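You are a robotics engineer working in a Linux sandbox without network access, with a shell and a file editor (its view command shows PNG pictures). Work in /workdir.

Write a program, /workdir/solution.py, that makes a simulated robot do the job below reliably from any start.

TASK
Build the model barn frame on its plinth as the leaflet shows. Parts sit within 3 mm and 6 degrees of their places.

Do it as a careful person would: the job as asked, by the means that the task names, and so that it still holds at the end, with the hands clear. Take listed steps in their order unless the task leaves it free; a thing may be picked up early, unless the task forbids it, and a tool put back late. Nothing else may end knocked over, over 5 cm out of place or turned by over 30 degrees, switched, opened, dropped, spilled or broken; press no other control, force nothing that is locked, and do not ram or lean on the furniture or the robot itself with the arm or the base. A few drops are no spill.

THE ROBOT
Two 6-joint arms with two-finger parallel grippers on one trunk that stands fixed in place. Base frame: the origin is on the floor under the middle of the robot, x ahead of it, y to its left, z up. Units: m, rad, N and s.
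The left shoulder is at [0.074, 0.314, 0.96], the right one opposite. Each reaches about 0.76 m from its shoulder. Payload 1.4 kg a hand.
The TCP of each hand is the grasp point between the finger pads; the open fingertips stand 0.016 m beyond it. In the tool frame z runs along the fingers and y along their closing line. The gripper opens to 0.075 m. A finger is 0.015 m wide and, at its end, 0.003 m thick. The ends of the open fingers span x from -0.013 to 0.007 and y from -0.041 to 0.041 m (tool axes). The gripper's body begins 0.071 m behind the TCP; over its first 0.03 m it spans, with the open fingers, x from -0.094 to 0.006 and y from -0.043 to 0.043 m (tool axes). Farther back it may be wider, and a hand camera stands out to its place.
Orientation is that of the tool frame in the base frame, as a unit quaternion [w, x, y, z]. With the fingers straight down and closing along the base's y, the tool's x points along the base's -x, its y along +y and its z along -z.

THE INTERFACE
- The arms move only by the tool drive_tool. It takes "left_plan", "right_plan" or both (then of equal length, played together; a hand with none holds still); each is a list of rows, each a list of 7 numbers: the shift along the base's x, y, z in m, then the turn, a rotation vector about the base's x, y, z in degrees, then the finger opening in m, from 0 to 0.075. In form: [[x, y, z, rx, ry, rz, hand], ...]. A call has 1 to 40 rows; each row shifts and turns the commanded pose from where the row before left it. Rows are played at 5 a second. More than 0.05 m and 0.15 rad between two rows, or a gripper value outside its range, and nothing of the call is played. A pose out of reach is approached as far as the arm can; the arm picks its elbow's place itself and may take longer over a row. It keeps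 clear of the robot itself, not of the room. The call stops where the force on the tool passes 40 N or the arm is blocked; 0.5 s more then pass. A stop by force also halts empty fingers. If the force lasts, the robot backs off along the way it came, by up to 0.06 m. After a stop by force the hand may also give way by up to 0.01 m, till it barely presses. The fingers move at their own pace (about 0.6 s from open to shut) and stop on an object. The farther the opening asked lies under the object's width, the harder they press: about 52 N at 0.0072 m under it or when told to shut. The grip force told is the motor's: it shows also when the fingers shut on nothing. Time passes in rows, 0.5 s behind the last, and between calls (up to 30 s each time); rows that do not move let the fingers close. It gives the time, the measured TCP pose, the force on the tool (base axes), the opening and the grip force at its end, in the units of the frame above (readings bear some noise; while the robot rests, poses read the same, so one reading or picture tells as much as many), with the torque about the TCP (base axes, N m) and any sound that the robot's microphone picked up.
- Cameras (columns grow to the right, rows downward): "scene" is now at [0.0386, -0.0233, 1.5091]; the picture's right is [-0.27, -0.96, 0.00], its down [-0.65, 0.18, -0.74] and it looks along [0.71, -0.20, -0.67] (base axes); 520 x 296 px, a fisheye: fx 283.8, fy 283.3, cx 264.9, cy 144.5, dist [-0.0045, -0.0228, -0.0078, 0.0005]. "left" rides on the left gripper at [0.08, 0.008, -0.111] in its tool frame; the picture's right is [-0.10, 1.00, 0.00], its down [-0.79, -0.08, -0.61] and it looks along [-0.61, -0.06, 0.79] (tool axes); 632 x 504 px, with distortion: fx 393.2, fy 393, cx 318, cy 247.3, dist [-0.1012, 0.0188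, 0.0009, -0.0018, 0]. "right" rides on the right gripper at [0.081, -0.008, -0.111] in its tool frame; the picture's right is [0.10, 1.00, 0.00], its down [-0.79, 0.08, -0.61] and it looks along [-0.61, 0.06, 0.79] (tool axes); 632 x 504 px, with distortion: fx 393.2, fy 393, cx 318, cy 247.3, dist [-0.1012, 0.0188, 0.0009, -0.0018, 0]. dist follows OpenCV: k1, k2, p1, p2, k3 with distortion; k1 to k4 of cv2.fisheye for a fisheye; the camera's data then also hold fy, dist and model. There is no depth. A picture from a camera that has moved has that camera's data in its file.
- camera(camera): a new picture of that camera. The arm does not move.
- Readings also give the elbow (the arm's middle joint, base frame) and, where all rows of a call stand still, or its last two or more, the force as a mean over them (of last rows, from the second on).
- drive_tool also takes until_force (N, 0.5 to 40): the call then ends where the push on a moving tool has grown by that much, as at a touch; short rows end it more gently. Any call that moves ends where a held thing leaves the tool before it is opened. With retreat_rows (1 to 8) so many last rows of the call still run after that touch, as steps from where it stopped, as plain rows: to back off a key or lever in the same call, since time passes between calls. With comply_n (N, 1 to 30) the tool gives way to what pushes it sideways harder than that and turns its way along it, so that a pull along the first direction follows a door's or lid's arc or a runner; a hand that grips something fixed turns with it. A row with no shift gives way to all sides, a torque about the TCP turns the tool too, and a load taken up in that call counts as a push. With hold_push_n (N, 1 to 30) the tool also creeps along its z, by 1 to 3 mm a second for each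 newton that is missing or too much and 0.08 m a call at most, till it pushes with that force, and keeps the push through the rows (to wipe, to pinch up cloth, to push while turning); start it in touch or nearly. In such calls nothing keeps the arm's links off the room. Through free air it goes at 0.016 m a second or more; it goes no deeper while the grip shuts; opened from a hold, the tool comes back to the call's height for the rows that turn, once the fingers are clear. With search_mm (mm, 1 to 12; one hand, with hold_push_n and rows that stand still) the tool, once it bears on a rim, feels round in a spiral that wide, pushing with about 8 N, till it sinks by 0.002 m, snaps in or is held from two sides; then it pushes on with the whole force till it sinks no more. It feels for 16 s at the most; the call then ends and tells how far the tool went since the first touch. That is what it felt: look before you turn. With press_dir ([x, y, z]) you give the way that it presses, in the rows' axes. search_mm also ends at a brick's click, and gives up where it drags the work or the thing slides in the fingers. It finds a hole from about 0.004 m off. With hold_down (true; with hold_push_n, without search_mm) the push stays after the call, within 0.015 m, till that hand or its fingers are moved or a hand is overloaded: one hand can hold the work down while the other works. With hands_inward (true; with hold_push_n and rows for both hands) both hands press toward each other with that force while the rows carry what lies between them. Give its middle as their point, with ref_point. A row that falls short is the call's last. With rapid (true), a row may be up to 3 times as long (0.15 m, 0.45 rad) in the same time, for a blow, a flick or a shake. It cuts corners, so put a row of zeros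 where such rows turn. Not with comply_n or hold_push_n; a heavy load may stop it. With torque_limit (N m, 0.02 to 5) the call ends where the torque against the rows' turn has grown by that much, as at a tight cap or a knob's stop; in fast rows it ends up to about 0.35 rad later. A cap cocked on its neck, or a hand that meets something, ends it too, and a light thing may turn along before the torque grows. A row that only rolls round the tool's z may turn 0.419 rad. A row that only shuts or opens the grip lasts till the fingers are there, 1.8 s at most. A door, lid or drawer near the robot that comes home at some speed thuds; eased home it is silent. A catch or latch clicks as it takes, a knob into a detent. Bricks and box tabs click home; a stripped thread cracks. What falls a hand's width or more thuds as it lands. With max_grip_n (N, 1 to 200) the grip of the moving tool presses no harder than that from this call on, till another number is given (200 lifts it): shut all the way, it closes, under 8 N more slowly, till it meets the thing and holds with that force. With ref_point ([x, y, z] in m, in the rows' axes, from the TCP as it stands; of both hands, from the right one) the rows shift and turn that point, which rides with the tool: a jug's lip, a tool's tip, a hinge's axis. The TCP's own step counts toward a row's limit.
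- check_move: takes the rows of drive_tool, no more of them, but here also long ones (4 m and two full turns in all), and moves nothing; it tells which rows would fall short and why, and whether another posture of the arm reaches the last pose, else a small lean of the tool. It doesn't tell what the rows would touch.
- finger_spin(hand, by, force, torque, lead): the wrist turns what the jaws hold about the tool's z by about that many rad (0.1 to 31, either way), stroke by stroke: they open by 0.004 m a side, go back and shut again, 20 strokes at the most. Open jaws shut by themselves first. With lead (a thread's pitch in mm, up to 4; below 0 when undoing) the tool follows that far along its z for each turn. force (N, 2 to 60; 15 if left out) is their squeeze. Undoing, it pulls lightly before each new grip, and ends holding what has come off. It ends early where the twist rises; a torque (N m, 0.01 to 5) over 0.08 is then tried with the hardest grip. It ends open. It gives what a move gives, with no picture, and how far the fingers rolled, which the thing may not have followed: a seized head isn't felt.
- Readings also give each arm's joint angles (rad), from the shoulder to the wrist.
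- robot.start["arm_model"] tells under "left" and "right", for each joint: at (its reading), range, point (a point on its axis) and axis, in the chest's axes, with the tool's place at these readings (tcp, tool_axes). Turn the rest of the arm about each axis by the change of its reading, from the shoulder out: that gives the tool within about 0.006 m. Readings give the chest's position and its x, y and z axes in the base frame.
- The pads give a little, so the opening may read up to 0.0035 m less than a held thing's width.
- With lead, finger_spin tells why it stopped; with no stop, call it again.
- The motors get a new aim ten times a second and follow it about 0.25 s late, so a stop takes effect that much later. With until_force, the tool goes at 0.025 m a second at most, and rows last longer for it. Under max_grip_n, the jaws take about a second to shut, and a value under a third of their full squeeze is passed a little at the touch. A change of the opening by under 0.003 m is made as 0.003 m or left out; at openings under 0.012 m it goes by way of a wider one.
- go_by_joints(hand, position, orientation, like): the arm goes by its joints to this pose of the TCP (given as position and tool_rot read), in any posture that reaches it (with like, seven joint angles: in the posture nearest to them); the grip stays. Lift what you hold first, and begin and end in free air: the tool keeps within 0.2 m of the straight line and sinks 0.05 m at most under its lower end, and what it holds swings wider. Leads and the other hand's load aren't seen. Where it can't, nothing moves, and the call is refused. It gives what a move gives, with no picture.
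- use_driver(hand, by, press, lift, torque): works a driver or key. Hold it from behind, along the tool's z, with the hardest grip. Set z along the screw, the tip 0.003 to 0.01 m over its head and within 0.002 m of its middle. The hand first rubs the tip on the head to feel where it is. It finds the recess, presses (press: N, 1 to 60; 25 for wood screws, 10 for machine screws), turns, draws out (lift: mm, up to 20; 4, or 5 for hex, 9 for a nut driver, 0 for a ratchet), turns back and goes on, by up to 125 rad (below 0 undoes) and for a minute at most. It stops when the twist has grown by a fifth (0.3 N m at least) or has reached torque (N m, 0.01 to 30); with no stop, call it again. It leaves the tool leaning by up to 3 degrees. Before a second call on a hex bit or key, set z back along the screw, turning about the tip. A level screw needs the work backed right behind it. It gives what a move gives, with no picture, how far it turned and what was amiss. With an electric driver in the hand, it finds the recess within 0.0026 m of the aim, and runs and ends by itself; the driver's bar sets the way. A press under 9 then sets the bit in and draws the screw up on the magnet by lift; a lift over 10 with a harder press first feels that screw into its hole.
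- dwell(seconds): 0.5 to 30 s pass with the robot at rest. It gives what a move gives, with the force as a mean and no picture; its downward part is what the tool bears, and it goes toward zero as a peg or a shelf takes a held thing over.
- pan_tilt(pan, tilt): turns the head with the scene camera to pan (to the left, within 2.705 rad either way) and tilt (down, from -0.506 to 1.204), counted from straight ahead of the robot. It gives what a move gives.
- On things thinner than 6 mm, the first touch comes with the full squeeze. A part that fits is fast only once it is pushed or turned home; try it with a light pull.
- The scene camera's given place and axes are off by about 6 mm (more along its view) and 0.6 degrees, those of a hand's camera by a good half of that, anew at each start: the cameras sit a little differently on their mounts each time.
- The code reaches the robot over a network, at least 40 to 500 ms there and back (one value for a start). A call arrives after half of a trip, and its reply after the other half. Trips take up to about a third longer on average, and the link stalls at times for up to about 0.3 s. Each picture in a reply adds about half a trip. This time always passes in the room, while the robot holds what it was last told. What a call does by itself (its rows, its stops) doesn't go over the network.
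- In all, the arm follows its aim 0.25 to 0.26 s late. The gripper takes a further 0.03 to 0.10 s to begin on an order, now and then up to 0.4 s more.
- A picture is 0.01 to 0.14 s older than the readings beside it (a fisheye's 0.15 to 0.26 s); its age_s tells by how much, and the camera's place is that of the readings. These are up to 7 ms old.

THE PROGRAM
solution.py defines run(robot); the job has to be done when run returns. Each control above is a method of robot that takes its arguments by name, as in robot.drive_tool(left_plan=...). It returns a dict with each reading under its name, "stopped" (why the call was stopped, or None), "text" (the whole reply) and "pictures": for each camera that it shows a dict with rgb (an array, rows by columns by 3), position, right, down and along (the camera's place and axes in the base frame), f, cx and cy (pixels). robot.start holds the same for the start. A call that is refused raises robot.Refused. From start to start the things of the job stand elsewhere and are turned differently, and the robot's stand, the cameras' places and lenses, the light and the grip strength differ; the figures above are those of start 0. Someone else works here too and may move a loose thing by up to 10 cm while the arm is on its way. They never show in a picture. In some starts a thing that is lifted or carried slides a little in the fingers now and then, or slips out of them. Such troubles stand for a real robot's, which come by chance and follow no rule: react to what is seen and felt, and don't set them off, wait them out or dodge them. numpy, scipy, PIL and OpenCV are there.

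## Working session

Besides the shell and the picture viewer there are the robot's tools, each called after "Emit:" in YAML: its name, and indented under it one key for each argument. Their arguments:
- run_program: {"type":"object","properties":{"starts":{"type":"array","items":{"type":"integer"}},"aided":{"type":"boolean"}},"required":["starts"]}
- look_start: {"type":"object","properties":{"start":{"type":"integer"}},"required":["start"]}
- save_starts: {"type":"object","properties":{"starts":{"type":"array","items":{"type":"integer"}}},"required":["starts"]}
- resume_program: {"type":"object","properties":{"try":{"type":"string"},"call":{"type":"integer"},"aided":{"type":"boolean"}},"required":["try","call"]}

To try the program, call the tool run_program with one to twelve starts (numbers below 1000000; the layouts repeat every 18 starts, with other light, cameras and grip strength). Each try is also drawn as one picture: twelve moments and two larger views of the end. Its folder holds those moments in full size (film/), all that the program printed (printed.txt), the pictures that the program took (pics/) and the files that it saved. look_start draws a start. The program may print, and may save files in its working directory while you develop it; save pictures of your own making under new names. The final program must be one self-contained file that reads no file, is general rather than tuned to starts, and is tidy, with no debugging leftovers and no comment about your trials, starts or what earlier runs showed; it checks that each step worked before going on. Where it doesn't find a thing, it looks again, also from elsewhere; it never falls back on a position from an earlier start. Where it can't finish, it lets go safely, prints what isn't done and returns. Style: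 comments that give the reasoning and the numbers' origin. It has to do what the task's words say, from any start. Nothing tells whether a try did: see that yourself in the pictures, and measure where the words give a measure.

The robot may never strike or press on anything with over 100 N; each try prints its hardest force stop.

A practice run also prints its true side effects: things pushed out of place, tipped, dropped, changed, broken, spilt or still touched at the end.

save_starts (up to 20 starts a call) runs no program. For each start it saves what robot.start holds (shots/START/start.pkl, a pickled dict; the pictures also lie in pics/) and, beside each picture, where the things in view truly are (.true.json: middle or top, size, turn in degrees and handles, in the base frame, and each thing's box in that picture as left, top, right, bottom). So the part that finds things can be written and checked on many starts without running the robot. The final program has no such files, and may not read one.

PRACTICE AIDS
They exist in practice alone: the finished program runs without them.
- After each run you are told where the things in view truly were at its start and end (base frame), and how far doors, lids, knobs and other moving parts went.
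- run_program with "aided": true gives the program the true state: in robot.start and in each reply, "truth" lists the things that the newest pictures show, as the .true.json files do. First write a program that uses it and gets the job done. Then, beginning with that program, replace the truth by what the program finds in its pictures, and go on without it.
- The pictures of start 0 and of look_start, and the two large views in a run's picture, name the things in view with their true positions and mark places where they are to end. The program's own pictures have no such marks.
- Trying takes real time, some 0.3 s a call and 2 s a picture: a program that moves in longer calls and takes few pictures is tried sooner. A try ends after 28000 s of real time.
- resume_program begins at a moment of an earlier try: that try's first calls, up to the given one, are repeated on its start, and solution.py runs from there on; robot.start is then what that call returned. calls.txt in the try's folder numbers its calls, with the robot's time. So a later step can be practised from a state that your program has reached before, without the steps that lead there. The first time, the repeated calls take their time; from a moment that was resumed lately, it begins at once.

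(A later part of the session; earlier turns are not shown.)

```bash
cd /workdir; cat prog/f_plan.py prog/g_scene.py
```

```text
# ---------------------------------------------------------------------------------------------- grips and paths

def clearance(movers, obstacles, limit):
    """The least distance between two lists of (shape, pose), capped at limit."""
    for b, Tb in obstacles:
        centre = carry(Tb, b.middle)
        for a, Ta in movers:
            if norm(carry(Ta, a.middle) - centre) < a.radius + b.radius + limit:
                T = inv(Tb) @ Ta
                limit = a.distance(carry(inv(T), b.outline), b.distance(carry(T, a.outline), limit))
                if limit < 0:
                    return limit
    return limit


class Grip:
    """A way to hold a part: the tool's pose in the part's frame and the width between the fingers (mm). The point
    is where the fingers' ends pinch, or with by_tip where their lowest corner comes."""

    PINCH = np.array([0, 0, 10]) * MM

    def __init__(self, point, quarter, pitch, width, by_tip=False, cost=0.0):
        self.width, self.cost = width * MM, cost
        lean = turn(Y, -pitch * DEG) @ FINGERS_DOWN @ shift(*-self.PINCH)
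        lowest = carry(lean, box((-5, 5), (0,), (16.2,)) * MM)[:, 2].min()
        # Steep pitches serve parts that lie on their side; 3.7 mm less depth keeps the fingertips off the table.
        shy = -3.7 * MM * np.sign(pitch) * (abs(pitch) >= 45)
        self.T = shift(*np.array(point) * MM) @ turn(Z, quarter * np.pi / 2) @ shift(shy, 0, -lowest * by_tip) @ lean


def beam_grips(width, tip):
    """Best 30 mm past the middle: clear of the middle truss, and with the beam's own middle in view. The others are
    for when the arm does not reach that far, or something lies beside the beam."""
    return [Grip((x, 0, tip + higher), 0, pitch, width, True, cost + higher) for pitch in PITCHES
            for x, cost in ((30, 0), (-35, 1), (65, 3), (-60, 4)) for higher in (0, 3)]


# Posts are held near the top, a truss by its cheeks, which shows the camera its face, and the lantern by its eaves.
PITCHES = list(range(-40, 41, 10))
STEEP = PITCHES + [sign * pitch for sign in (1, -1) for pitch in (45, 50, 55, 60, 75, 90, 105, 120)]
GRIPS = {"post": [Grip((0, 0, 80), 0, pitch, 14) for pitch in STEEP],
         "plate": beam_grips(14, 2.6), "purlin": beam_grips(10, 4), "ridge": beam_grips(12, 8),
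         "truss": [Grip((0, 0, 61), 1, pitch, 24, True) if abs(pitch) < 70 else Grip((0, 0, 67), 1, pitch, 24)
                   for pitch in STEEP],
         "lantern": [Grip((0, 0, 33), k, pitch, 30) for k in (0, 1) for pitch in STEEP],
         "plinth": [Grip((0, y, z), k, pitch, 30, True) for y in (-48, 48) for k, z in ((0, 17), (1, 24.5))
                    for pitch in PITCHES]}


def twins(kind):
    """The turns that leave a part looking the same."""
    return np.array([turn(Z, k * np.pi / 2) for k in (range(4) if kind == "post" else (0, 2))])


def route(arm, goal, obstacles, load):
    """Postures that lead to goal, 20 mm clear of everything except close to the ends. The path is straight in the
    joints, between rungs above either end: straight up while the arm reaches, then by the shoulder alone."""
    ends = np.array([arm.tool(q)[:3, 3] for q in (arm.q, goal)])
    width = max(arm.width, arm.opening)
    # The hand may start in touch with something, and then only must not get deeper into it.
    slack = np.array([clearance(arm.solids(arm.pose(), width, load), obstacles, 2 * MM) - 1 * MM, 1 * MM])

    def free(a, b):
        length = norm(arm.tool(a)[:3, 3] - arm.tool(b)[:3, 3]) + 0.15 * np.abs(a - b)[3:].sum()
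        for q in np.linspace(a, b, int(length / 0.015) + 2)[1:]:
            T = arm.tool(q)
            need = min(0.02, (slack + 0.2 * norm(ends - T[:3, 3], axis=1)).min())
            if clearance(arm.solids(T, width, load), obstacles, need) < need:
                return False
        return True

    def ladder(q):
        rungs = [q]
        for _ in range(6):
            higher, margin = arm.solve(shift(z=0.035) @ arm.tool(rungs[-1]))
            higher = higher if margin > 0.05 else rungs[-1] - 0.07 * np.eye(6)[1]
            if not free(rungs[-1], higher):
                break
            rungs.append(higher)
        return rungs

    up, down = ladder(arm.q), ladder(goal)
    for i, j in sorted(np.ndindex(len(up), len(down)), key=lambda pair: sum(pair) + 0.1 * abs(pair[0] - pair[1])):
        if free(up[i], down[j]):
            return up[1:i + 1] + down[j::-1]
    raise Setback("there is no free path")


# -------------------------------------------------------------------------------------------------- the scene

TABLE_HEIGHT = 0.74
# Where a thing is modelled rightly, 60 to 90 % of its edge points are found in a picture, and under half only in the
# deepest shadow. Fewer than 60 points tell too little.
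FAIR_SHARE, POOR_SHARE, ENOUGH_POINTS = 0.5, 0.35, 60


class Scene:
    """What is known of the things on the table, and the looking that keeps it true."""

    def __init__(self, robot):
        self.robot, self.world = robot, World()
        self.arms = [Arm(self.world, robot, name) for name in ("left", "right")]
        self.table = Body(self.world, "table", None, shift(z=TABLE_HEIGHT), spread(0, 0),
                          table_shape([(x, y) for x in (200, 2000) for y in (-800, 800)]))
        self.head = Body(self.world, "camera", None, np.eye(4), spread(0, 0))
        self.things, self.parts, self.scenery = [], [], [self.table]
        self.failures, self.lantern_votes = [], 0

    # ---- moving

    def obstacles(self, but=None):
        return [(body.shape, body.pose()) for body in self.scenery + self.things if body is not but]

    def drive(self, arm, posture):
        other = self.arms[arm.side > 0]
        obstacles = self.obstacles(arm.held) + other.solids(other.pose(), other.width, other.load())
        arm.move(route(arm, posture, obstacles, arm.load()), 0.1)

    def park(self, arm):
        if not arm.parked:
            self.drive(arm, PARKED[arm.side])
            arm.parked = True

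    def travel(self, arm, T):
        """Only one arm at a time works over the table."""
        self.park(self.arms[arm.side > 0])
        arm.parked = False
        self.drive(arm, arm.joints(T))

    def effort(self, arm, tools):
        """How awkward tool poses are, with the 35 mm above them that the approach needs. It is infinite out of reach,
        and where the hand leans so far that its camera would meet the table. What has failed before counts more."""
        margin = np.minimum(arm.solve(tools)[1], arm.solve(shift(z=0.035) @ tools)[1] + 0.03)
        lean = np.arccos(np.clip(-tools[..., 2, 2], -1, 1))
        fine = (margin > 0.07) & (lean < 62 * DEG) & ((tools @ arm.camera.T)[..., 2, 3] > TABLE_HEIGHT + 0.04)
        effort = np.where(fine, 0.15 / np.maximum(margin, 0.07) + (lean / (35 * DEG)) ** 2, np.inf)
        for culprit, T in self.failures:
            if culprit is arm:
                effort = effort + 6 * (norm((tools - T) * [1, 1, 1, 15], axis=(-2, -1)) < 0.4)
        return effort

    # ---- seeing

    def in_view(self):
        """The things whose edges are matched, and those that only hide them."""
        hands = [body for arm in self.arms for body in (arm, *arm.fingers)]
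        return [body for body in self.things if not body.lost], self.scenery + hands

    def clues(self, view):
        return Clues(view, self.table, sum(self.in_view(), []))

    def overview(self):
        for arm in self.arms:
            self.park(arm)
        return View(self.robot.camera(camera="scene")["pictures"]["scene"], self.head)

    def look(self, arm):
        """Take a picture with a hand and fit the scene to it. What fits badly gets the chance to have moved."""
        view = View(self.robot.camera(camera=arm.name)["pictures"][arm.name], arm.camera)
        things, others = self.in_view()
        bodies, others = things + arm.fingers, [body for body in others if body not in arm.fingers]
        before = self.world.save()
        fits = self.world.observe(view, bodies, others)
        plain = self.world.save()
        poor = [body for body in things if fits[body].count >= ENOUGH_POINTS and fits[body].share < FAIR_SHARE]
        movers = [body for body in poor if body.parent not in poor]
        while movers:
            self.world.restore(before)
            for body in movers:
                self.unsettle(body)
            refits = self.world.observe(view, bodies, others)
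            moved = [body for body in movers if refits[body].share > max(FAIR_SHARE, fits[body].share + 0.12)]
            if moved == movers:
                fits = refits
                break
            self.world.restore(plain)
            movers = moved
        for body in things:
            if fits[body].count >= ENOUGH_POINTS:
                body.misses = body.misses + 1 if fits[body].share < POOR_SHARE else body.misses * (fits[body].share < 0.45)
                if body.kind == "lantern" and not body.misses:
                    self.check_saddle(body, view)
        return view

    def unsettle(self, body):
        """A held part slides and turns only along the fingers' faces, and a board only along the table."""
        if body.parent in self.arms:
            body.loosen(spread((3, 0.3, 3), (1.5, 7, 1.5)), Grip.PINCH)
        else:
            body.loosen(spread((5, 5, 3), (3, 3, 4)) if body in self.parts else spread((10, 10, 0), (0, 0, 4)))

    def check_saddle(self, lantern, view):
        """A quarter turn changes nothing of the lantern but the way its saddle runs, so every picture votes on that."""
        others = [body for body in sum(self.in_view(), []) if body is not lantern]
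        for sign in (1, -1):
            self.lantern_votes += sign * (Edges(view, [lantern], others).measure(0.8)[1] - 0.4).sum()
            lantern.T = lantern.T @ turn(Z, sign * np.pi / 2)
        if self.lantern_votes < 0:
            lantern.T, self.lantern_votes = lantern.T @ turn(Z, np.pi / 2), -self.lantern_votes

    def inspect(self, point, seen, arms=None):
        """Look at a point from 0.27 m, from the easiest direction that is not yet among those seen."""
        options = []
        for arm, swing, pitch in itertools.product(arms or self.arms, range(-120, 121, 20), range(-10, 51, 10)):
            # The fingers hide the picture's middle, so the point is put 22 degrees off their line.
            T = shift(*point) @ turn(Z, swing * DEG) @ turn(Y, -pitch * DEG) @ FINGERS_DOWN
            T = T @ shift(*-(arm.camera.T[:3, 3] + 0.27 * np.array([-np.sin(22 * DEG), 0, np.cos(22 * DEG)])))
            alike = sum(np.exp(-(norm(carry(T, arm.camera.T[:3, 3]) - eye) / 0.12) ** 2) for eye in seen)
            options.append((self.effort(arm, T) + 5 * alike + 0.5 * arm.parked + 3 * bool(arm.held), arm, T))
        for cost, arm, T in sorted(options, key=lambda option: option[0]):
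            if cost < np.inf and clearance(arm.solids(T, WIDE_OPEN, arm.load()), self.obstacles(arm.held), 0.03) >= 0.03:
                arm.opening = 0 if arm.held else WIDE_OPEN
                self.travel(arm, T)
                seen.append(arm.camera.pose()[:3, 3])
                return self.look(arm)
        raise Setback("no hand can look there")

    # ---- finding

    def family(self, body):
        return [body] + [other for other in self.things if other is not body and other.within(body)]

    def guess(self, body, clues, near, radius, upright=False):
        """Put the body where the clues point. Returns the best few poses on the table."""
        below = [other for other in self.things if not other.lost and not other.within(body)] if body in self.parts else []
        poses = find(self.family(body), clues, Relief(self.table, below), carry(inv(self.table.pose()), near), radius,
                     upright or body not in self.parts, len(clues) > 1 and body in self.parts)
        body.attach(self.table, poses[0], spread((3, 3, 0), (0, 0, 1.5)))
        return poses

    def survey(self, tilt):
        """Find everything in the head's picture, the large things first, and then let the hands make sure of it."""
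        self.robot.pan_tilt(pan=0.0, tilt=tilt)
        view = self.overview()
        self.head.T = view.told_pose
        corners = mat_corners(view, TABLE_HEIGHT)
        back, centre = corners[:, 0] > corners[:, 0].mean(), np.r_[corners.mean(0) * MM, TABLE_HEIGHT]
        depth = unit(corners[back].mean(0) - corners[~back].mean(0))

        def discover(kind, near, radius, load=(), upright=True):
            body = Body(self.world, kind, self.table, np.eye(4), spread(0, 0))
            self.parts += [body] * (kind in RESTS)
            clues = self.clues(view)
            self.things += [body] + [Body(self.world, name, body, T, spread((0.8, 0.8, 0.1), (0.1, 0.1, 0.6)))
                                     for name, T in load]
            self.guess(body, [clues], near, radius, upright)
            return body

        # The leaflet shows against the wall behind the table too. Beyond 0.78 m no hand reaches the table.
        self.table.shape = table_shape(corners + np.outer(back, depth) * 1500)
        self.scenery.append(discover("leaflet", centre, 1))
        self.things = []
        self.table.shape = table_shape(corners + np.outer(back * (780 - corners[:, 0]), depth))
        # The tray is square: only its plates tell which way round it lies.
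        self.tray = discover("tray", centre, 1, [("plate", shift(0, y * MM, 17 * MM)) for y in (67, 111)])
        self.things = [self.tray]
        self.plinth = discover("plinth", centre, 1)
        self.rack = discover("rack", centre, 1, [("post", shift(x * MM, y * MM, 8 * MM)) for x, y in HOLDERS]
                             + [("truss", shift(x * MM, 0, 8 * MM) @ turn(Z, np.pi / 2)) for x in RAILS])
        self.parts = self.family(self.rack)[1:]
        loose = [discover(kind, self.tray.middle(), 0.12, upright=kind != "lantern")
                 for kind in ("purlin", "purlin", "ridge", "plate", "plate", "lantern")]
        self.world.observe(view, *self.in_view())

        # The head's own error (6 mm and 0.6 degrees) shifts the whole table, and distorts it a little.
        self.head.loosen(spread(7, 0.6))
        self.table.loosen(spread((12, 12, 2), (0, 0, 0.6)), centre)
        for body in (self.tray, self.plinth, self.rack):
            body.loosen(spread((3, 3, 0), (0, 0, 1)))
        for body in loose:
            body.attach(self.tray, inv(self.tray.T) @ body.T, spread((3, 3, 2), (1.5, 1.5, 1.5)))
            body.misses, body.lost = 2, body.kind == "lantern"
        for arm in self.arms:
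            board = min((self.rack, self.tray), key=lambda body: norm(body.middle() - shoulder(arm.side)))
            self.inspect(board.middle(), [], [arm])
        self.inspect(self.plinth.middle(), [])

    def verify(self, body):
        """Look right at a thing that pictures have missed, and search for it if it is not there."""
        seen, body.misses = [], 0
        for _ in range(0 if body.lost else 2):
            self.inspect(body.middle(), seen)
            if not body.misses:
                return
        self.search(body)

    def search(self, body):
        """Guess from the head's picture, look at the guess with a hand, guess again from all pictures, and so on,
        until the edges in two pictures in a row agree with the guess."""
        near, seen, family = body.middle(), [], self.family(body)
        for member in family:
            member.lost = True
        view = self.overview()
        self.world.observe(view, *self.in_view())
        clues = [self.clues(view)]
        self.guess(body, clues, near, 0.08)
        for attempt in range(6):
            view = self.inspect(body.middle(), seen)
            if not body.lost and not body.misses:
                return
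            for member in family:
                member.lost = True
            clues.append(self.clues(view))
            if self.adopt(body, view, self.guess(body, clues, near, 0.08 + 0.04 * attempt)):
                for member in family:
                    member.lost, member.misses = False, 1
        for member in family:
            member.lost = True
        raise Setback(f"the {body.kind} cannot be found")

    def adopt(self, body, view, poses):
        """Keep that one of the poses which, once fitted, matches the view's edges best. Tells whether it is any good."""
        family = self.family(body)
        others = [other for other in sum(self.in_view(), []) if other not in family]
        sigma = spread(2.5, np.clip(0.2 / body.shape.radius, 2, 6)) * ([1] * 6 if body in self.parts else [1, 1, 0, 0, 0, 1])
        before, trials = self.world.save(), []
        for T in poses:
            body.attach(body.parent, T, sigma, carry(T, body.shape.middle))
            fit = self.world.observe(view, family, others)[body]
            trials.append((fit.count * (fit.share - POOR_SHARE), fit, self.world.save()))
            self.world.restore(before)
        _, fit, fitted = max(trials, key=lambda trial: trial[0])
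        good = fit.count >= ENOUGH_POINTS and fit.share > 0.45
        if good:
            self.world.restore(fitted)
            self.lantern_votes *= body.kind != "lantern"
        return good
```

```bash
cd /workdir; cat prog/j_job.py prog/z_dev.py; cat rp.py dv.py pv.py sn.py tr.py
```

```text
# ---------------------------------------------------------------------------------------------------- the job

def seat(kind, x, y, z, quarter=0):
    return kind, shift(x * MM, y * MM, z * MM) @ turn(Z, quarter * np.pi / 2)


# The leaflet's steps, as poses on the plinth. The heights add up from the sockets' floor.
STEPS = ([seat("post", x, y, 14) for x, y in SOCKETS], [seat("plate", 0, y, 110) for y in (-48, 48)],
         [seat("truss", x, 0, 120, 1) for x in (-96, 0, 96)], [seat("purlin", 0, y, 154) for y in (-38, 38)],
         [seat("ridge", 0, 0, 180)], [seat("lantern", 0, 0, 193)])
# How far a part sinks from its first possible touch to its seat (mm).
DEPTH = {"post": 16, "plate": 19, "truss": 9, "purlin": 9, "ridge": 9, "lantern": 9}


SLAB = Shape([(block(240, 140, 0, 14), STONE)], spacing=8 * MM)


def misfit(part, T, goal):
    """How far the part's corners lie from where they belong, and its offset, for the nearest of its twins."""
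    corners = box(*zip(part.shape.low, part.shape.high))
    return min(((norm(carry(T, corners) - carry(goal @ twin, corners), axis=1).max(), goal @ twin)
                for twin in twins(part.kind)), key=lambda pair: pair[0])


class Job:
    def __init__(self, robot):
        self.robot, self.world = robot, World()
        self.arms = [Arm(self.world, robot, name) for name in ("left", "right")]
        self.head = Body(self.world, "camera", None, np.eye(4), spread(0, 0))
        self.things, self.parts = [], []

    # ---- seeing

    def look(self, arm):
        view = View(self.robot.camera(camera=arm.name)["pictures"][arm.name], arm.camera)
        other = self.arms[arm.side > 0]
        return self.world.observe(view, self.things + arm.fingers, [self.table, arm, other, *other.fingers])

    # ---- moving

    def obstacles(self, but=None):
        return [(body.shape, body.pose()) for body in [self.table, *self.things] if body is not but]

    def travel(self, arm, posture):
        other = self.arms[arm.side > 0]
        if not other.parked:
            self.park(other)
        arm.parked = False
        self.drive(arm, posture)

    def drive(self, arm, posture):
        other = self.arms[arm.side > 0]
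        obstacles = self.obstacles(arm.held) + other.solids(other.pose(), other.width)
        arm.move(route(arm, posture, obstacles, arm.held and (arm.held.shape, arm.held.T)), 0.1)

    def park(self, arm):
        self.drive(arm, PARKED[arm.side])
        arm.parked = True

    def inspect(self, point, arms=None, distance=0.27, avoid=()):
        """Look at a point with a hand camera, from the easiest direction that is not among those to avoid."""
        options = []
        for arm, swing, pitch in itertools.product(arms or self.arms, np.arange(-120, 121, 20) * DEG, np.arange(0, 51, 10) * DEG):
            # The fingers hide the picture's middle, so the point is put 22 degrees off their line.
            T = shift(*point) @ turn(Z, swing) @ turn(Y, -pitch) @ FINGERS_DOWN
            T = T @ shift(*-(arm.camera.T[:3, 3] + distance * np.array([-np.sin(22 * DEG), 0, np.cos(22 * DEG)])))
            if all(norm(T[:3, 0] - seen[:3, 0]) > 0.9 for seen in avoid):
                options.append((self.effort(arm, T) + 0.5 * arm.parked, arm, T))
        for cost, arm, T in sorted(options, key=lambda option: option[0]):
            if cost < np.inf and clearance(arm.solids(T, 0.075), self.obstacles(), 0.025) >= 0.025:
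                arm.opening = 0.075
                self.travel(arm, arm.joints(T))
                self.look(arm)
                return arm
        raise Setback("no hand can look there")

    # ---- planning

    def effort(self, arm, tools):
        """How awkward tool poses are, with the 35 mm above them that the approach needs. It is infinite out of reach,
        and where the hand leans so far that its camera would meet the table."""
        margin = np.minimum(arm.solve(tools)[1], arm.solve(shift(z=0.035) @ tools)[1] + 0.03)
        lean = np.arccos(np.clip(-tools[..., 2, 2], -1, 1))
        fine = (margin > 0.07) & (lean < 62 * DEG) & ((tools @ arm.camera.T)[..., 2, 3] > self.table.T[2, 3] + 0.04)
        return np.where(fine, 0.1 / np.maximum(margin, 0.07) + (lean / (40 * DEG)) ** 2, np.inf)

    def efforts(self, kind, poses):
        """The efforts of holding a part at each pose: an array by pose, arm, grip and twin."""
        tools = np.asarray(poses)[:, None, None] @ twins(kind) @ np.array([grip.T for grip in GRIPS[kind]])[:, None]
        return np.stack([self.effort(arm, tools) for arm in self.arms], 1) + [[grip.cost / 2] for grip in GRIPS[kind]]

    def fits(self, arm, part, grip, T):
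        """Whether the open hand has room round the part at T, and on its way down there."""
        obstacles = self.obstacles(part) + [(part.shape, T)]
        return all(clearance(arm.solids(shift(z=z) @ T @ grip.T, grip.opening), obstacles, 2 * MM) >= 2 * MM
                   for z in (0, 0.015, 0.03))

    def plan(self, part, goal, stops=()):
        """The cheapest chain of grips that takes the part to goal, if need be by way of some stops, where it is set
        down and taken anew. Returns the cost and the first leg: arm, grip, the part's twin to take, and where to."""
        poses, checked = [part.pose(), *stops, goal], set()
        table = self.efforts(part.kind, poses)
        shape = table.shape
        table = table.reshape(len(poses), -1, shape[3])
        while True:
            # Costs to go, for ever more legs. Room for the hand is costly to check, so only the best chain is.
            best, togo = table.min(2), [np.r_[np.full(len(poses) - 1, np.inf), 0]]
            while len(togo) < 4 and togo[-1][0] == np.inf:
                togo.append((best + (best + togo[-1][:, None]).min(0)).min(1))
            if togo[-1][0] == np.inf:
                raise Setback(f"no hand can bring the {part.kind} to its place")
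            chain, here = [], 0
            for rest in togo[-2::-1]:
                there, hold = np.unravel_index((best[here] + best + rest[:, None]).argmin(), best.shape)
                chain += [(k, hold, table[k, hold].argmin()) for k in (here, there)]
                here = there
            for k, hold, twin in set(chain) - checked:
                checked.add((k, hold, twin))
                if not self.fits(self.arms[hold // shape[2]], part, GRIPS[part.kind][hold % shape[2]], poses[k] @ twins(part.kind)[twin]):
                    table[k, hold, twin] = np.inf
            if all(table[link] < np.inf for link in chain):
                (_, hold, take), (k, _, leave) = chain[:2]
                return (togo[-1][0] + 5 * len(chain), self.arms[hold // shape[2]], GRIPS[part.kind][hold % shape[2]],
                        twins(part.kind)[take], poses[k] @ twins(part.kind)[leave], len(chain) == 2)

    # ---- the plinth

    def plinth_cost(self, poses):
        """How hard the parts are to place with the plinth at each of the poses; 12 stands for a regrip."""
        total = 0
        for kind, place in sum(STEPS, []):
            taking = self.efforts(kind, [part.pose() for part in self.parts if part.kind == kind]).min(3)
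            placing = self.efforts(kind, poses @ place).min(3)
            total = total + np.minimum((taking + placing[:, None]).min((2, 3)), 12).mean(1) * (0.3 if kind == "post" else 1)
        return total

    def bring_plinth(self):
        """The arms reach the roof only on a plinth that stands near, between the boards. If it does not, drag it."""
        plinth = self.plinth
        for _ in range(3):
            here = plinth.pose()
            middle = (self.rack.pose() + self.tray.pose())[1, 3] / 2
            poses = [shift(x, middle + y, here[2, 3]) @ turn(Z, heading(here) + (a - heading(here) + np.pi / 2) % np.pi - np.pi / 2)
                     for x in np.arange(0.32, 0.53, 0.015) for y in np.arange(-0.09, 0.091, 0.015) for a in np.arange(0, 180, 7.5) * DEG]
            others = [(body.shape, body.pose()) for body in (self.rack, self.tray)]
            poses = [T for T in poses if self.on_table(plinth, T) and clearance([(SLAB, T)], others, 0.015) >= 0.015]
            steps = np.array([offset(here, T) for T in poses])
            cost = self.plinth_cost(np.array([here] + poses))
            cost[1:] += 8 + 10 * norm(steps[:, :3], axis=1) + 2 * np.abs(steps[:, 5])
            print('plinth',here[:2,3]*1e3,heading(here)/DEG,cost[0],[(poses[k-1][:2,3]*1e3,round(heading(poses[k-1])/DEG),round(cost[k],1)) for k in np.argsort(cost)[:3] if k],len(poses))
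            for k in np.argsort(cost):
                if k == 0:
                    return
                between = [nudged(here, steps[k - 1] * f) for f in np.linspace(0.1, 1, 10)]
                if clearance([(SLAB, T) for T in between], others, 5 * MM) >= 5 * MM:
                    holds = self.efforts("plinth", between[::3] + [here]).max(0)
                    for side, index, twin in zip(*np.unravel_index(np.argsort(holds, None)[:np.isfinite(holds).sum()], holds.shape)):
                        arm, grip, twin = self.arms[side], GRIPS["plinth"][index], twins("plinth")[twin]
                        if all(self.fits(arm, plinth, grip, T @ twin) for T in between[::3] + [here]):
                            break
                    else:
                        continue
                    break
            self.reach(arm, plinth, grip, twin)
            arm.grip(0, 60)
            held = inv(arm.pose()) @ plinth.pose()
            arm.haul(poses[k - 1] @ twin @ inv(held))
            T = inv(self.table.pose()) @ arm.pose() @ held
            plinth.attach(self.table, shift(*T[:2, 3]) @ turn(Z, heading(T)), spread((4, 4, 0), (0, 0, 2)))
            arm.grip(grip.opening)
            arm.line(self.above(arm, arm.pose(), 0.05))
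            self.look(arm)

    def on_table(self, body, T):
        return carry(T, body.shape.outline)[:, 0].min() > self.front + 0.008

    # ---- handling

    def above(self, arm, T, wanted):
        """T, raised by as much of the wanted height as the arm reaches."""
        for z in np.linspace(wanted, 0, 6):
            if arm.solve(shift(z=z) @ T)[1] > 0.04:
                break
        return shift(z=z) @ T

    def reach(self, arm, part, grip, twin):
        """Bring the open fingers round the part."""
        def tool():
            return part.pose() @ grip.T

        part.T = part.T @ twin
        top = carry(part.pose(), part.shape.outline)[:, 2].max()
        rise = max(top + 6 * MM - carry(tool(), [0, 0, 0.018])[2], 0.012)
        arm.opening = grip.opening
        self.travel(arm, arm.joints(self.above(arm, tool(), rise + 0.04)))
        self.look(arm)
        for _ in range(3):
            arm.creep(self.above(arm, tool(), rise))
            self.look(arm)
            if norm(offset(arm.pose(), tool())[:2]) < 1.5 * MM:
                break
        arm.line(tool())
        self.look(arm)

    def pick(self, arm, part, grip, twin):
        self.reach(arm, part, grip, twin)
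        arm.grip(0)
        if abs(arm.width - grip.width) > 4 * MM:
            raise Setback(f"the grip missed the {part.kind}")
        # The fingers centre the part and square it to their faces.
        T = inv(arm.pose()) @ part.pose()
        ideal = inv(grip.T)
        step = offset(ideal, T)
        part.attach(arm, nudged(ideal, step * [1, 0, 1, 0, 1, 0]), spread((0.7, 0.2, 0.7), (1, 0.7, 0.7)), Grip.PINCH)
        arm.held = part
        arm.line(self.above(arm, arm.pose(), 0.035))
        self.look(arm)

    def put(self, arm, base, place):
        part = arm.held

        def tool(z=0.0):
            return shift(z=z) @ base.pose() @ place @ inv(part.T)

        def error(z):
            corners = box(*zip(part.shape.low, part.shape.high))
            return carry(part.pose(), corners) - carry(shift(z=z) @ base.pose() @ place, corners)

        hover = (DEPTH[part.kind] + 6) * MM
        self.travel(arm, arm.joints(self.above(arm, tool(), hover + 0.03)))
        self.look(arm)
        for attempt in range(4):
            for _ in range(4):
                arm.creep(tool(hover))
                self.look(arm)
                if norm(error(hover)[::2, :2], axis=1).max() < 1 * MM:
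                    break
            arm.line(tool(-4 * MM), 0.01, free=False)
            part.loosen(spread((0.5, 0.1, 0.5), (1, 1, 0.5)), Grip.PINCH)
            self.look(arm)
            if error(0)[::2, 2].mean() < 1.5 * MM:
                break
            arm.line(tool(hover))
        else:
            raise Setback(f"the {part.kind} does not go home")
        T = inv(base.pose()) @ part.pose()
        arm.grip(arm.width + 16 * MM)
        arm.held = None
        part.attach(base, nudged(place, offset(place, T) * [1, 1, 0, 0, 0, 1]), spread((0.7, 0.7, 0.5), 0.7))
        arm.line(self.above(arm, arm.pose(), 0.055))
        self.look(arm)

    def seated(self, part, place):
        return misfit(part, inv(self.plinth.pose()) @ part.pose(), place)[0] < 3 * MM

    def build(self):
        self.bring_plinth()
        for step in STEPS:
            for kind, place in sorted(step, key=lambda s: -norm((self.plinth.pose() @ s[1])[:2, 3] - shoulder(1 if s[0] in ("post", "truss") else -1)[:2])):
                free = [p for p in self.parts if p.kind == kind and p.parent is not self.plinth]
                options = []
                for part in free:
                    try:
                        options.append((*self.plan(part, self.plinth.pose() @ place), part))
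                    except Setback:
                        pass
                if not options:
                    raise Setback(f"no plan for {kind}")
                cost, arm, grip, twin, target, last, part = min(options, key=lambda o: o[0] + 20 * norm(o[-1].pose()[:2, 3] - shoulder(o[1].side)[:2]))
                print('plan', kind, arm.name, round(cost, 1), 'pitch', np.round(np.arccos(-grip.T[2, 2]) / DEG), 'heading', np.round(heading(target @ grip.T @ FINGERS_DOWN) / DEG))
                target = inv(self.plinth.pose()) @ target
                self.pick(arm, part, grip, twin)
                self.put(arm, self.plinth, target)
        self.park(arm)


def run(robot):
    job = Job(robot)
    job.survey()
    job.build()
# ---- DEV
import pickle,sys,time,traceback,os
np.set_printoptions(suppress=True,linewidth=200,precision=1)
class Recorder:
    def __init__(s,robot): s.r=robot; s.start=robot.start; s.Refused=robot.Refused; s.log=[]; s.truth=robot.start.get('truth'); s.npic=0
    def __getattr__(s,name):
        def call(**kw):
            r=getattr(s.r,name)(**kw)
            e={k:v for k,v in r.items() if k!='pictures'}
            e['pictures']={c:{k:v for k,v in p.items() if k!='rgb'} for c,p in r.get('pictures',{}).items()}
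            s.log.append((name,kw,e))
            if name=='camera': s.truth=r.get('truth'); s.npic+=1
            if r.get('stopped'): print('STOP',len(s.log),r['stopped'],r['text'][:300].replace('\n',' | '))
            if 'sound' in r['text'] or 'hear' in r['text']: print('SOUND',len(s.log),[l for l in r['text'].split('\n') if 'sound' in l or 'hear' in l])
            return r
        return call
def rep(res): return ' '.join('%s:%d/%.2f'%(b.kind[:4],n,s) for b,(n,s) in res.items() if n>40)
_look=Job.look
def look(self,arm,*a,**k):
    f=sys._getframe(1); T=arm.pose(); Th=arm.held and arm.held.T
    res=_look(self,arm,*a,**k); L=f.f_locals; out='%3d %s %-5s d%s'%(len(self.robot.log),arm.name[0],f.f_code.co_name[:5],offset(T,arm.pose())[:3]*1e3)
    part=L.get('part')
    if part is not None:
        if arm.held and 'place' in L:
            g=L['base'].pose()@L['place']; e=offset(g,part.pose()); out+=' err%s%s'%(e[:3]*1e3,e[3:]/DEG)
        elif 'place' in L:
            e=offset(L['place'],inv(L['base'].pose())@part.pose()); out+=' SET%s%s'%(e[:3]*1e3,e[3:]/DEG)
        elif not arm.held and 'grip' in L:
            e=offset(part.pose()@L['grip'].T,arm.pose()); out+=' err%s%s'%(e[:3]*1e3,e[3:]/DEG)
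        if Th is not None and arm.held: e=offset(Th,arm.held.T); out+=' slip%s%s'%(e[:3]*1e3,e[3:]/DEG)
        out+=' %s:%d/%.2f'%(part.kind,*res.get(part,(0,0)))
    if 'err' in out and 'slip' in out and res.get(part,(0,0))[1]<.5: print('BADFIT',end=' ')
    low={b:v for b,v in res.items() if v[1]<.45}
    print(out,'low',rep(low) if part is not None else rep(res)); return res
Job.look=look
def survey(self):
    w=self.world; robot=self.robot; self.table=table=Body(w,'table',None,shift(z=.74),spread((0,0,2),0),Shape([(box((200,750),(-600,650),(-20,0)),MAT)],.02))
    for a in self.arms: self.park(a)
    robot.pan_tilt(pan=0.0,tilt=1.05); robot.camera(camera='scene'); D={}
    for t in robot.truth: D.setdefault(t['name'],[]).append(t)
    P=lambda t,z,a=0:shift(*t['centre'][:2],z)@turn(Z,(t['yaw']+a)*DEG)
    flat=spread((3,3,0),(0,0,1.5)); on=spread((.8,.8,.1),(.1,.1,.6)); out=[]
    self.plinth=Body(w,'plinth',table,P(D['barn plinth'][0],0),flat)
    t=min(D['roof truss'],key=lambda t:t['centre'][0]); rack=Body(w,'rack',table,P(t,0,90),flat)
    out+=[Body(w,'post',rack,shift(x*MM,y*MM,.008),on) for x,y in HOLDERS]+[Body(w,'truss',rack,shift(x*MM,0,.008)@turn(Z,np.pi/2),on) for x in RAILS]
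    t=max(D['wall plate'],key=lambda t:t['centre'][1]); tray=Body(w,'tray',table,P(t,0)@shift(y=-.1115),flat)
    for n,k in (('wall plate','plate'),('roof purlin','purlin'),('ridge beam','ridge'),('roof lantern','lantern')):
        for t in D[n]:
            if 1: out.append(Body(w,k,tray,inv(tray.T)@P(t,t['foot_top_z'][0]-.74),on))
    self.rack,self.tray=rack,tray; self.front=(rack.T[0,3]+tray.T[0,3])/2-.2
    self.parts=out; self.things=[self.plinth,rack,tray]+out
Job.survey=survey
NAMES={'barn post':'post','wall plate':'plate','roof truss':'truss','roof purlin':'purlin','ridge beam':'ridge','roof lantern':'lantern'}
def post(job):
    r=job.robot
    for a in job.arms:
        if a.held and a.width<.003:
            part=a.held; print('DROP',part.kind,'from',part.pose()[:3,3]*1e3); a.held=None; job.things.remove(part); job.parts.remove(part)
            a.grip(.05); a.line(job.above(a,a.pose(),.04)); job.park(a); r.camera(camera='scene')
            for t in r.truth:
                if NAMES.get(t['name'])==part.kind and min([norm(carry(p.pose(),p.shape.middle)-t['centre']) for p in job.parts if p.kind==part.kind]+[1])>.02:
                    print('LIES',t); seen=[]
                    for k in range(3): seen.append(job.inspect(t['centre'],avoid=seen).pose())

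SNAPS=[]
_obs=World.observe
def observe(self,view,bodies,scenery):
    res=_obs(self,view,bodies,scenery); r=REC[0]; e=r.log[-1][2]; c=list(e['pictures'])[0]
    SNAPS.append(dict(n=len(r.log),cam=c,eye=view.camera.pose(),things=[(b.kind,b.pose(),b.parent.kind if b.parent else None,res.get(b,(0,0))) for b in [*bodies,*scenery]]))
    return res
World.observe=observe
REC=[]
import io,contextlib
def run(robot):
    r=Recorder(robot); REC.append(r); t=time.process_time(); out=io.StringIO()
    try:
      with contextlib.redirect_stdout(out):
        job=Job(r); job.survey()
        lan=[t for t in r.truth if t['name']=='roof lantern'][0]
        job.things=[b for b in job.things if b.kind!='lantern']
        job.inspect(job.rack.pose()[:3,3]); job.inspect(job.plinth.pose()[:3,3]); job.inspect(job.tray.pose()[:3,3])
        seen=[]
        for k in range(2): seen.append(job.inspect(lan['centre'],avoid=seen).pose())
    except Exception as e:
        print('FAIL',repr(e)[:150],[f.name for f in traceback.extract_tb(e.__traceback__)])
    finally:
        open('log.txt','w').write(out.getvalue())
        if not os.environ.get('REPLAY'): pickle.dump((r.start,r.log,SNAPS),open('log.pkl','wb'))
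# replay: exec(open('rp.py').read()); job=replay('runs/011_start1',stop=N)
import os,io,contextlib
os.environ['REPLAY']='1'
exec(open('dv.py').read())
exec(open('prog/z_dev.py').read())
class Done(BaseException): pass
SNAP={}
def load(run):
    if not run.startswith('runs'): run=glob.glob('runs/%s_*'%run)[0]
    st,L,*S=pickle.load(open(run+'/log.pkl','rb')); files=[f for f in sorted(glob.glob(run+'/pics/*.png'),key=lambda f:int(f.split('/')[-1].split('_')[0])) if '/000_' not in f]; k=0
    for n,kw,e in L:
        for c,p in e['pictures'].items(): p['file']=files[k]; assert c in files[k].split('/')[-1],(c,files[k]); k+=1
    for s in (S[0] if S else []): s['pic']=L[s['n']-1][2]['pictures'][s['cam']]
    SNAP[run]=S[0] if S else None
    return st,L
def pic(e):
    return {c:dict(p,rgb=cv2.imread(p['file'])[...,::-1].copy()) for c,p in e['pictures'].items()}
class Replay:
    class Refused(Exception): pass
    def __init__(s,run,stop): s.start,s.L=load(run); s.i=0; s.stop=stop or len(s.L)
    def __getattr__(s,name):
        def call(**kw):
            if s.i>=s.stop: raise Done()
            n,k,e=s.L[s.i]
            if n!=name or set(k)!=set(kw): print('DIVERGED at',s.i+1,n,name); raise Done()
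            s.i+=1; return dict(e,pictures=pic(e))
        return call
def replay(run,stop=None,quiet=True):
    job=Job(Recorder(Replay(run,stop))); out=io.StringIO()
    with contextlib.redirect_stdout(out if quiet else sys.stdout):
        try: job.survey(); job.build()
        except (Done,Setback) as e: print(repr(e))
    print(out.getvalue()[-300:]); return job
import os
os.environ['OMP_NUM_THREADS']=os.environ['OPENBLAS_NUM_THREADS']='1'
import glob,pickle,json,time,sys,types
exec(''.join(open(f).read() for f in sorted(glob.glob('/workdir/prog/[a-y]_*.py'))))
np.set_printoptions(suppress=True,linewidth=170,precision=2)
def draw(view,edges,sc=2,gam=.7,crop=None,flip=True):
    im=cv2.resize(((view.rgb[...,::-1]/255.)**gam*255).astype(np.uint8),None,fx=sc,fy=sc,interpolation=cv2.INTER_CUBIC)
    if edges is not None and len(edges.owner):
        w=edges.measure(.8)[1]
        for p,k in zip(view.pixels(edges.points()),w):
            x,y=np.round((p+.5)*sc-.5).astype(int); im[max(y-1,0):y+1,max(x-1,0):x+1]=(255,80,0) if k>.3 else (0,0,255)
    if not view.fisheye and flip: im=im[::-1,::-1]
    if crop is not None: im=im[int(crop[1]*sc):int(crop[3]*sc),int(crop[0]*sc):int(crop[2]*sc)]
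    return np.ascontiguousarray(im)
def sheet(ims,cols,f='tmp/a.png',width=1900):
    H=max(i.shape[0] for i in ims); W=max(i.shape[1] for i in ims); ims=[np.pad(i,((0,H-i.shape[0]),(0,W-i.shape[1]),(0,0))) for i in ims]
    while len(ims)%cols: ims.append(ims[0]*0)
    im=np.vstack([np.hstack(ims[i:i+cols]) for i in range(0,len(ims),cols)]); k=min(1,width/im.shape[1],2000/im.shape[0])
    cv2.imwrite(f,cv2.resize(im,None,fx=k,fy=k,interpolation=cv2.INTER_AREA))
# pv.py run n1 n2 ... : raw pictures of calls
exec(open('rp.py').read())
st,L=load(sys.argv[1]); ims=[]
for n in map(int,sys.argv[2:]):
    e=L[n-1][2]; c=list(e['pictures'])[0]; im=pic(e)[c]['rgb'][...,::-1]
    im=((im/255.)**.7*255).astype(np.uint8)
    if c!='scene': im=im[::-1,::-1]
    im=im.copy(); cv2.putText(im,'%d %s w%.1f'%(n,c,e.get(c+'_grip_width',0)*1e3),(5,20),0,.6,(255,0,255),2); ims.append(im)
sheet(ims,3)
exec(open('rp.py').read())
SN={}
for f in sorted(glob.glob('tmp/sn*.pkl')): SN.update(pickle.load(open(f,'rb')))
TABLE=Shape([(box((340,700),(-400,450),(-20,0)),MAT)],.02)
FING={(s,c):finger_shape(s,c) for s in (1,-1) for c in (True,False)}
def snap_view(s):
    w=World(); cam=Body(w,'camera',None,s['eye'],spread(0,0))
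    return View(dict(s['pic'],rgb=cv2.imread(s['pic']['file'])[...,::-1].copy()),cam)
def snap_scene(s):
    sc=[]; k=0; side=1 if s['cam']=='left' else -1
    for kind,T,par,_ in s['things']:
        if kind=='finger':
            sg=(1,-1)[k%2]; sd=side if k<2 else -side; k+=1; sc.append((FING[sg,sg==sd],T))
        elif kind=='table': sc.append((TABLE,T))
        else: sc.append((SHAPES[kind],T))
    return sc
MN='ANY MAT STONE BOARD OAK PINE RED BROWN HOLE WHITE SLATE FINGER CASING'.split()
# true errors on the plinth from the last truth of aided runs
import sys,glob,pickle,numpy as np
np.set_printoptions(suppress=True,precision=1,linewidth=200)
NOM={'barn post':[(x,y,71.5) for x in(-96,0,96) for y in(-48,48)],'wall plate':[(0,-48,115),(0,48,115)],'roof truss':[(x,0,154.5) for x in(-96,0,96)],'roof purlin':[(0,-38,162),(0,38,162)],'ridge beam':[(0,0,191)],'roof lantern':[(0,0,217.5)]}
for r in sys.argv[1:]:
    L=pickle.load(open(r+'/log.pkl','rb'))[1]; T=[e['truth'] for _,_,e in L if e.get('truth') and any(t['name']=='barn plinth' for t in e['truth'])][-1]
    p=[t for t in T if t['name']=='barn plinth'][0]; a=np.radians(p['yaw']); R=np.array([[np.cos(a),np.sin(a),0],[-np.sin(a),np.cos(a),0],[0,0,1]]); print(r)
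    for n,N in NOM.items():
        o=[]
        for t in T:
            if t['name']==n:
                c=R@(np.array(t['centre'])-[*p['centre'][:2],.74])*1e3; d=c-N; o.append(str(d[np.linalg.norm(d,axis=1).argmin()])+'t%d'%t['tilt'])
        print('  ',n,*o)
```

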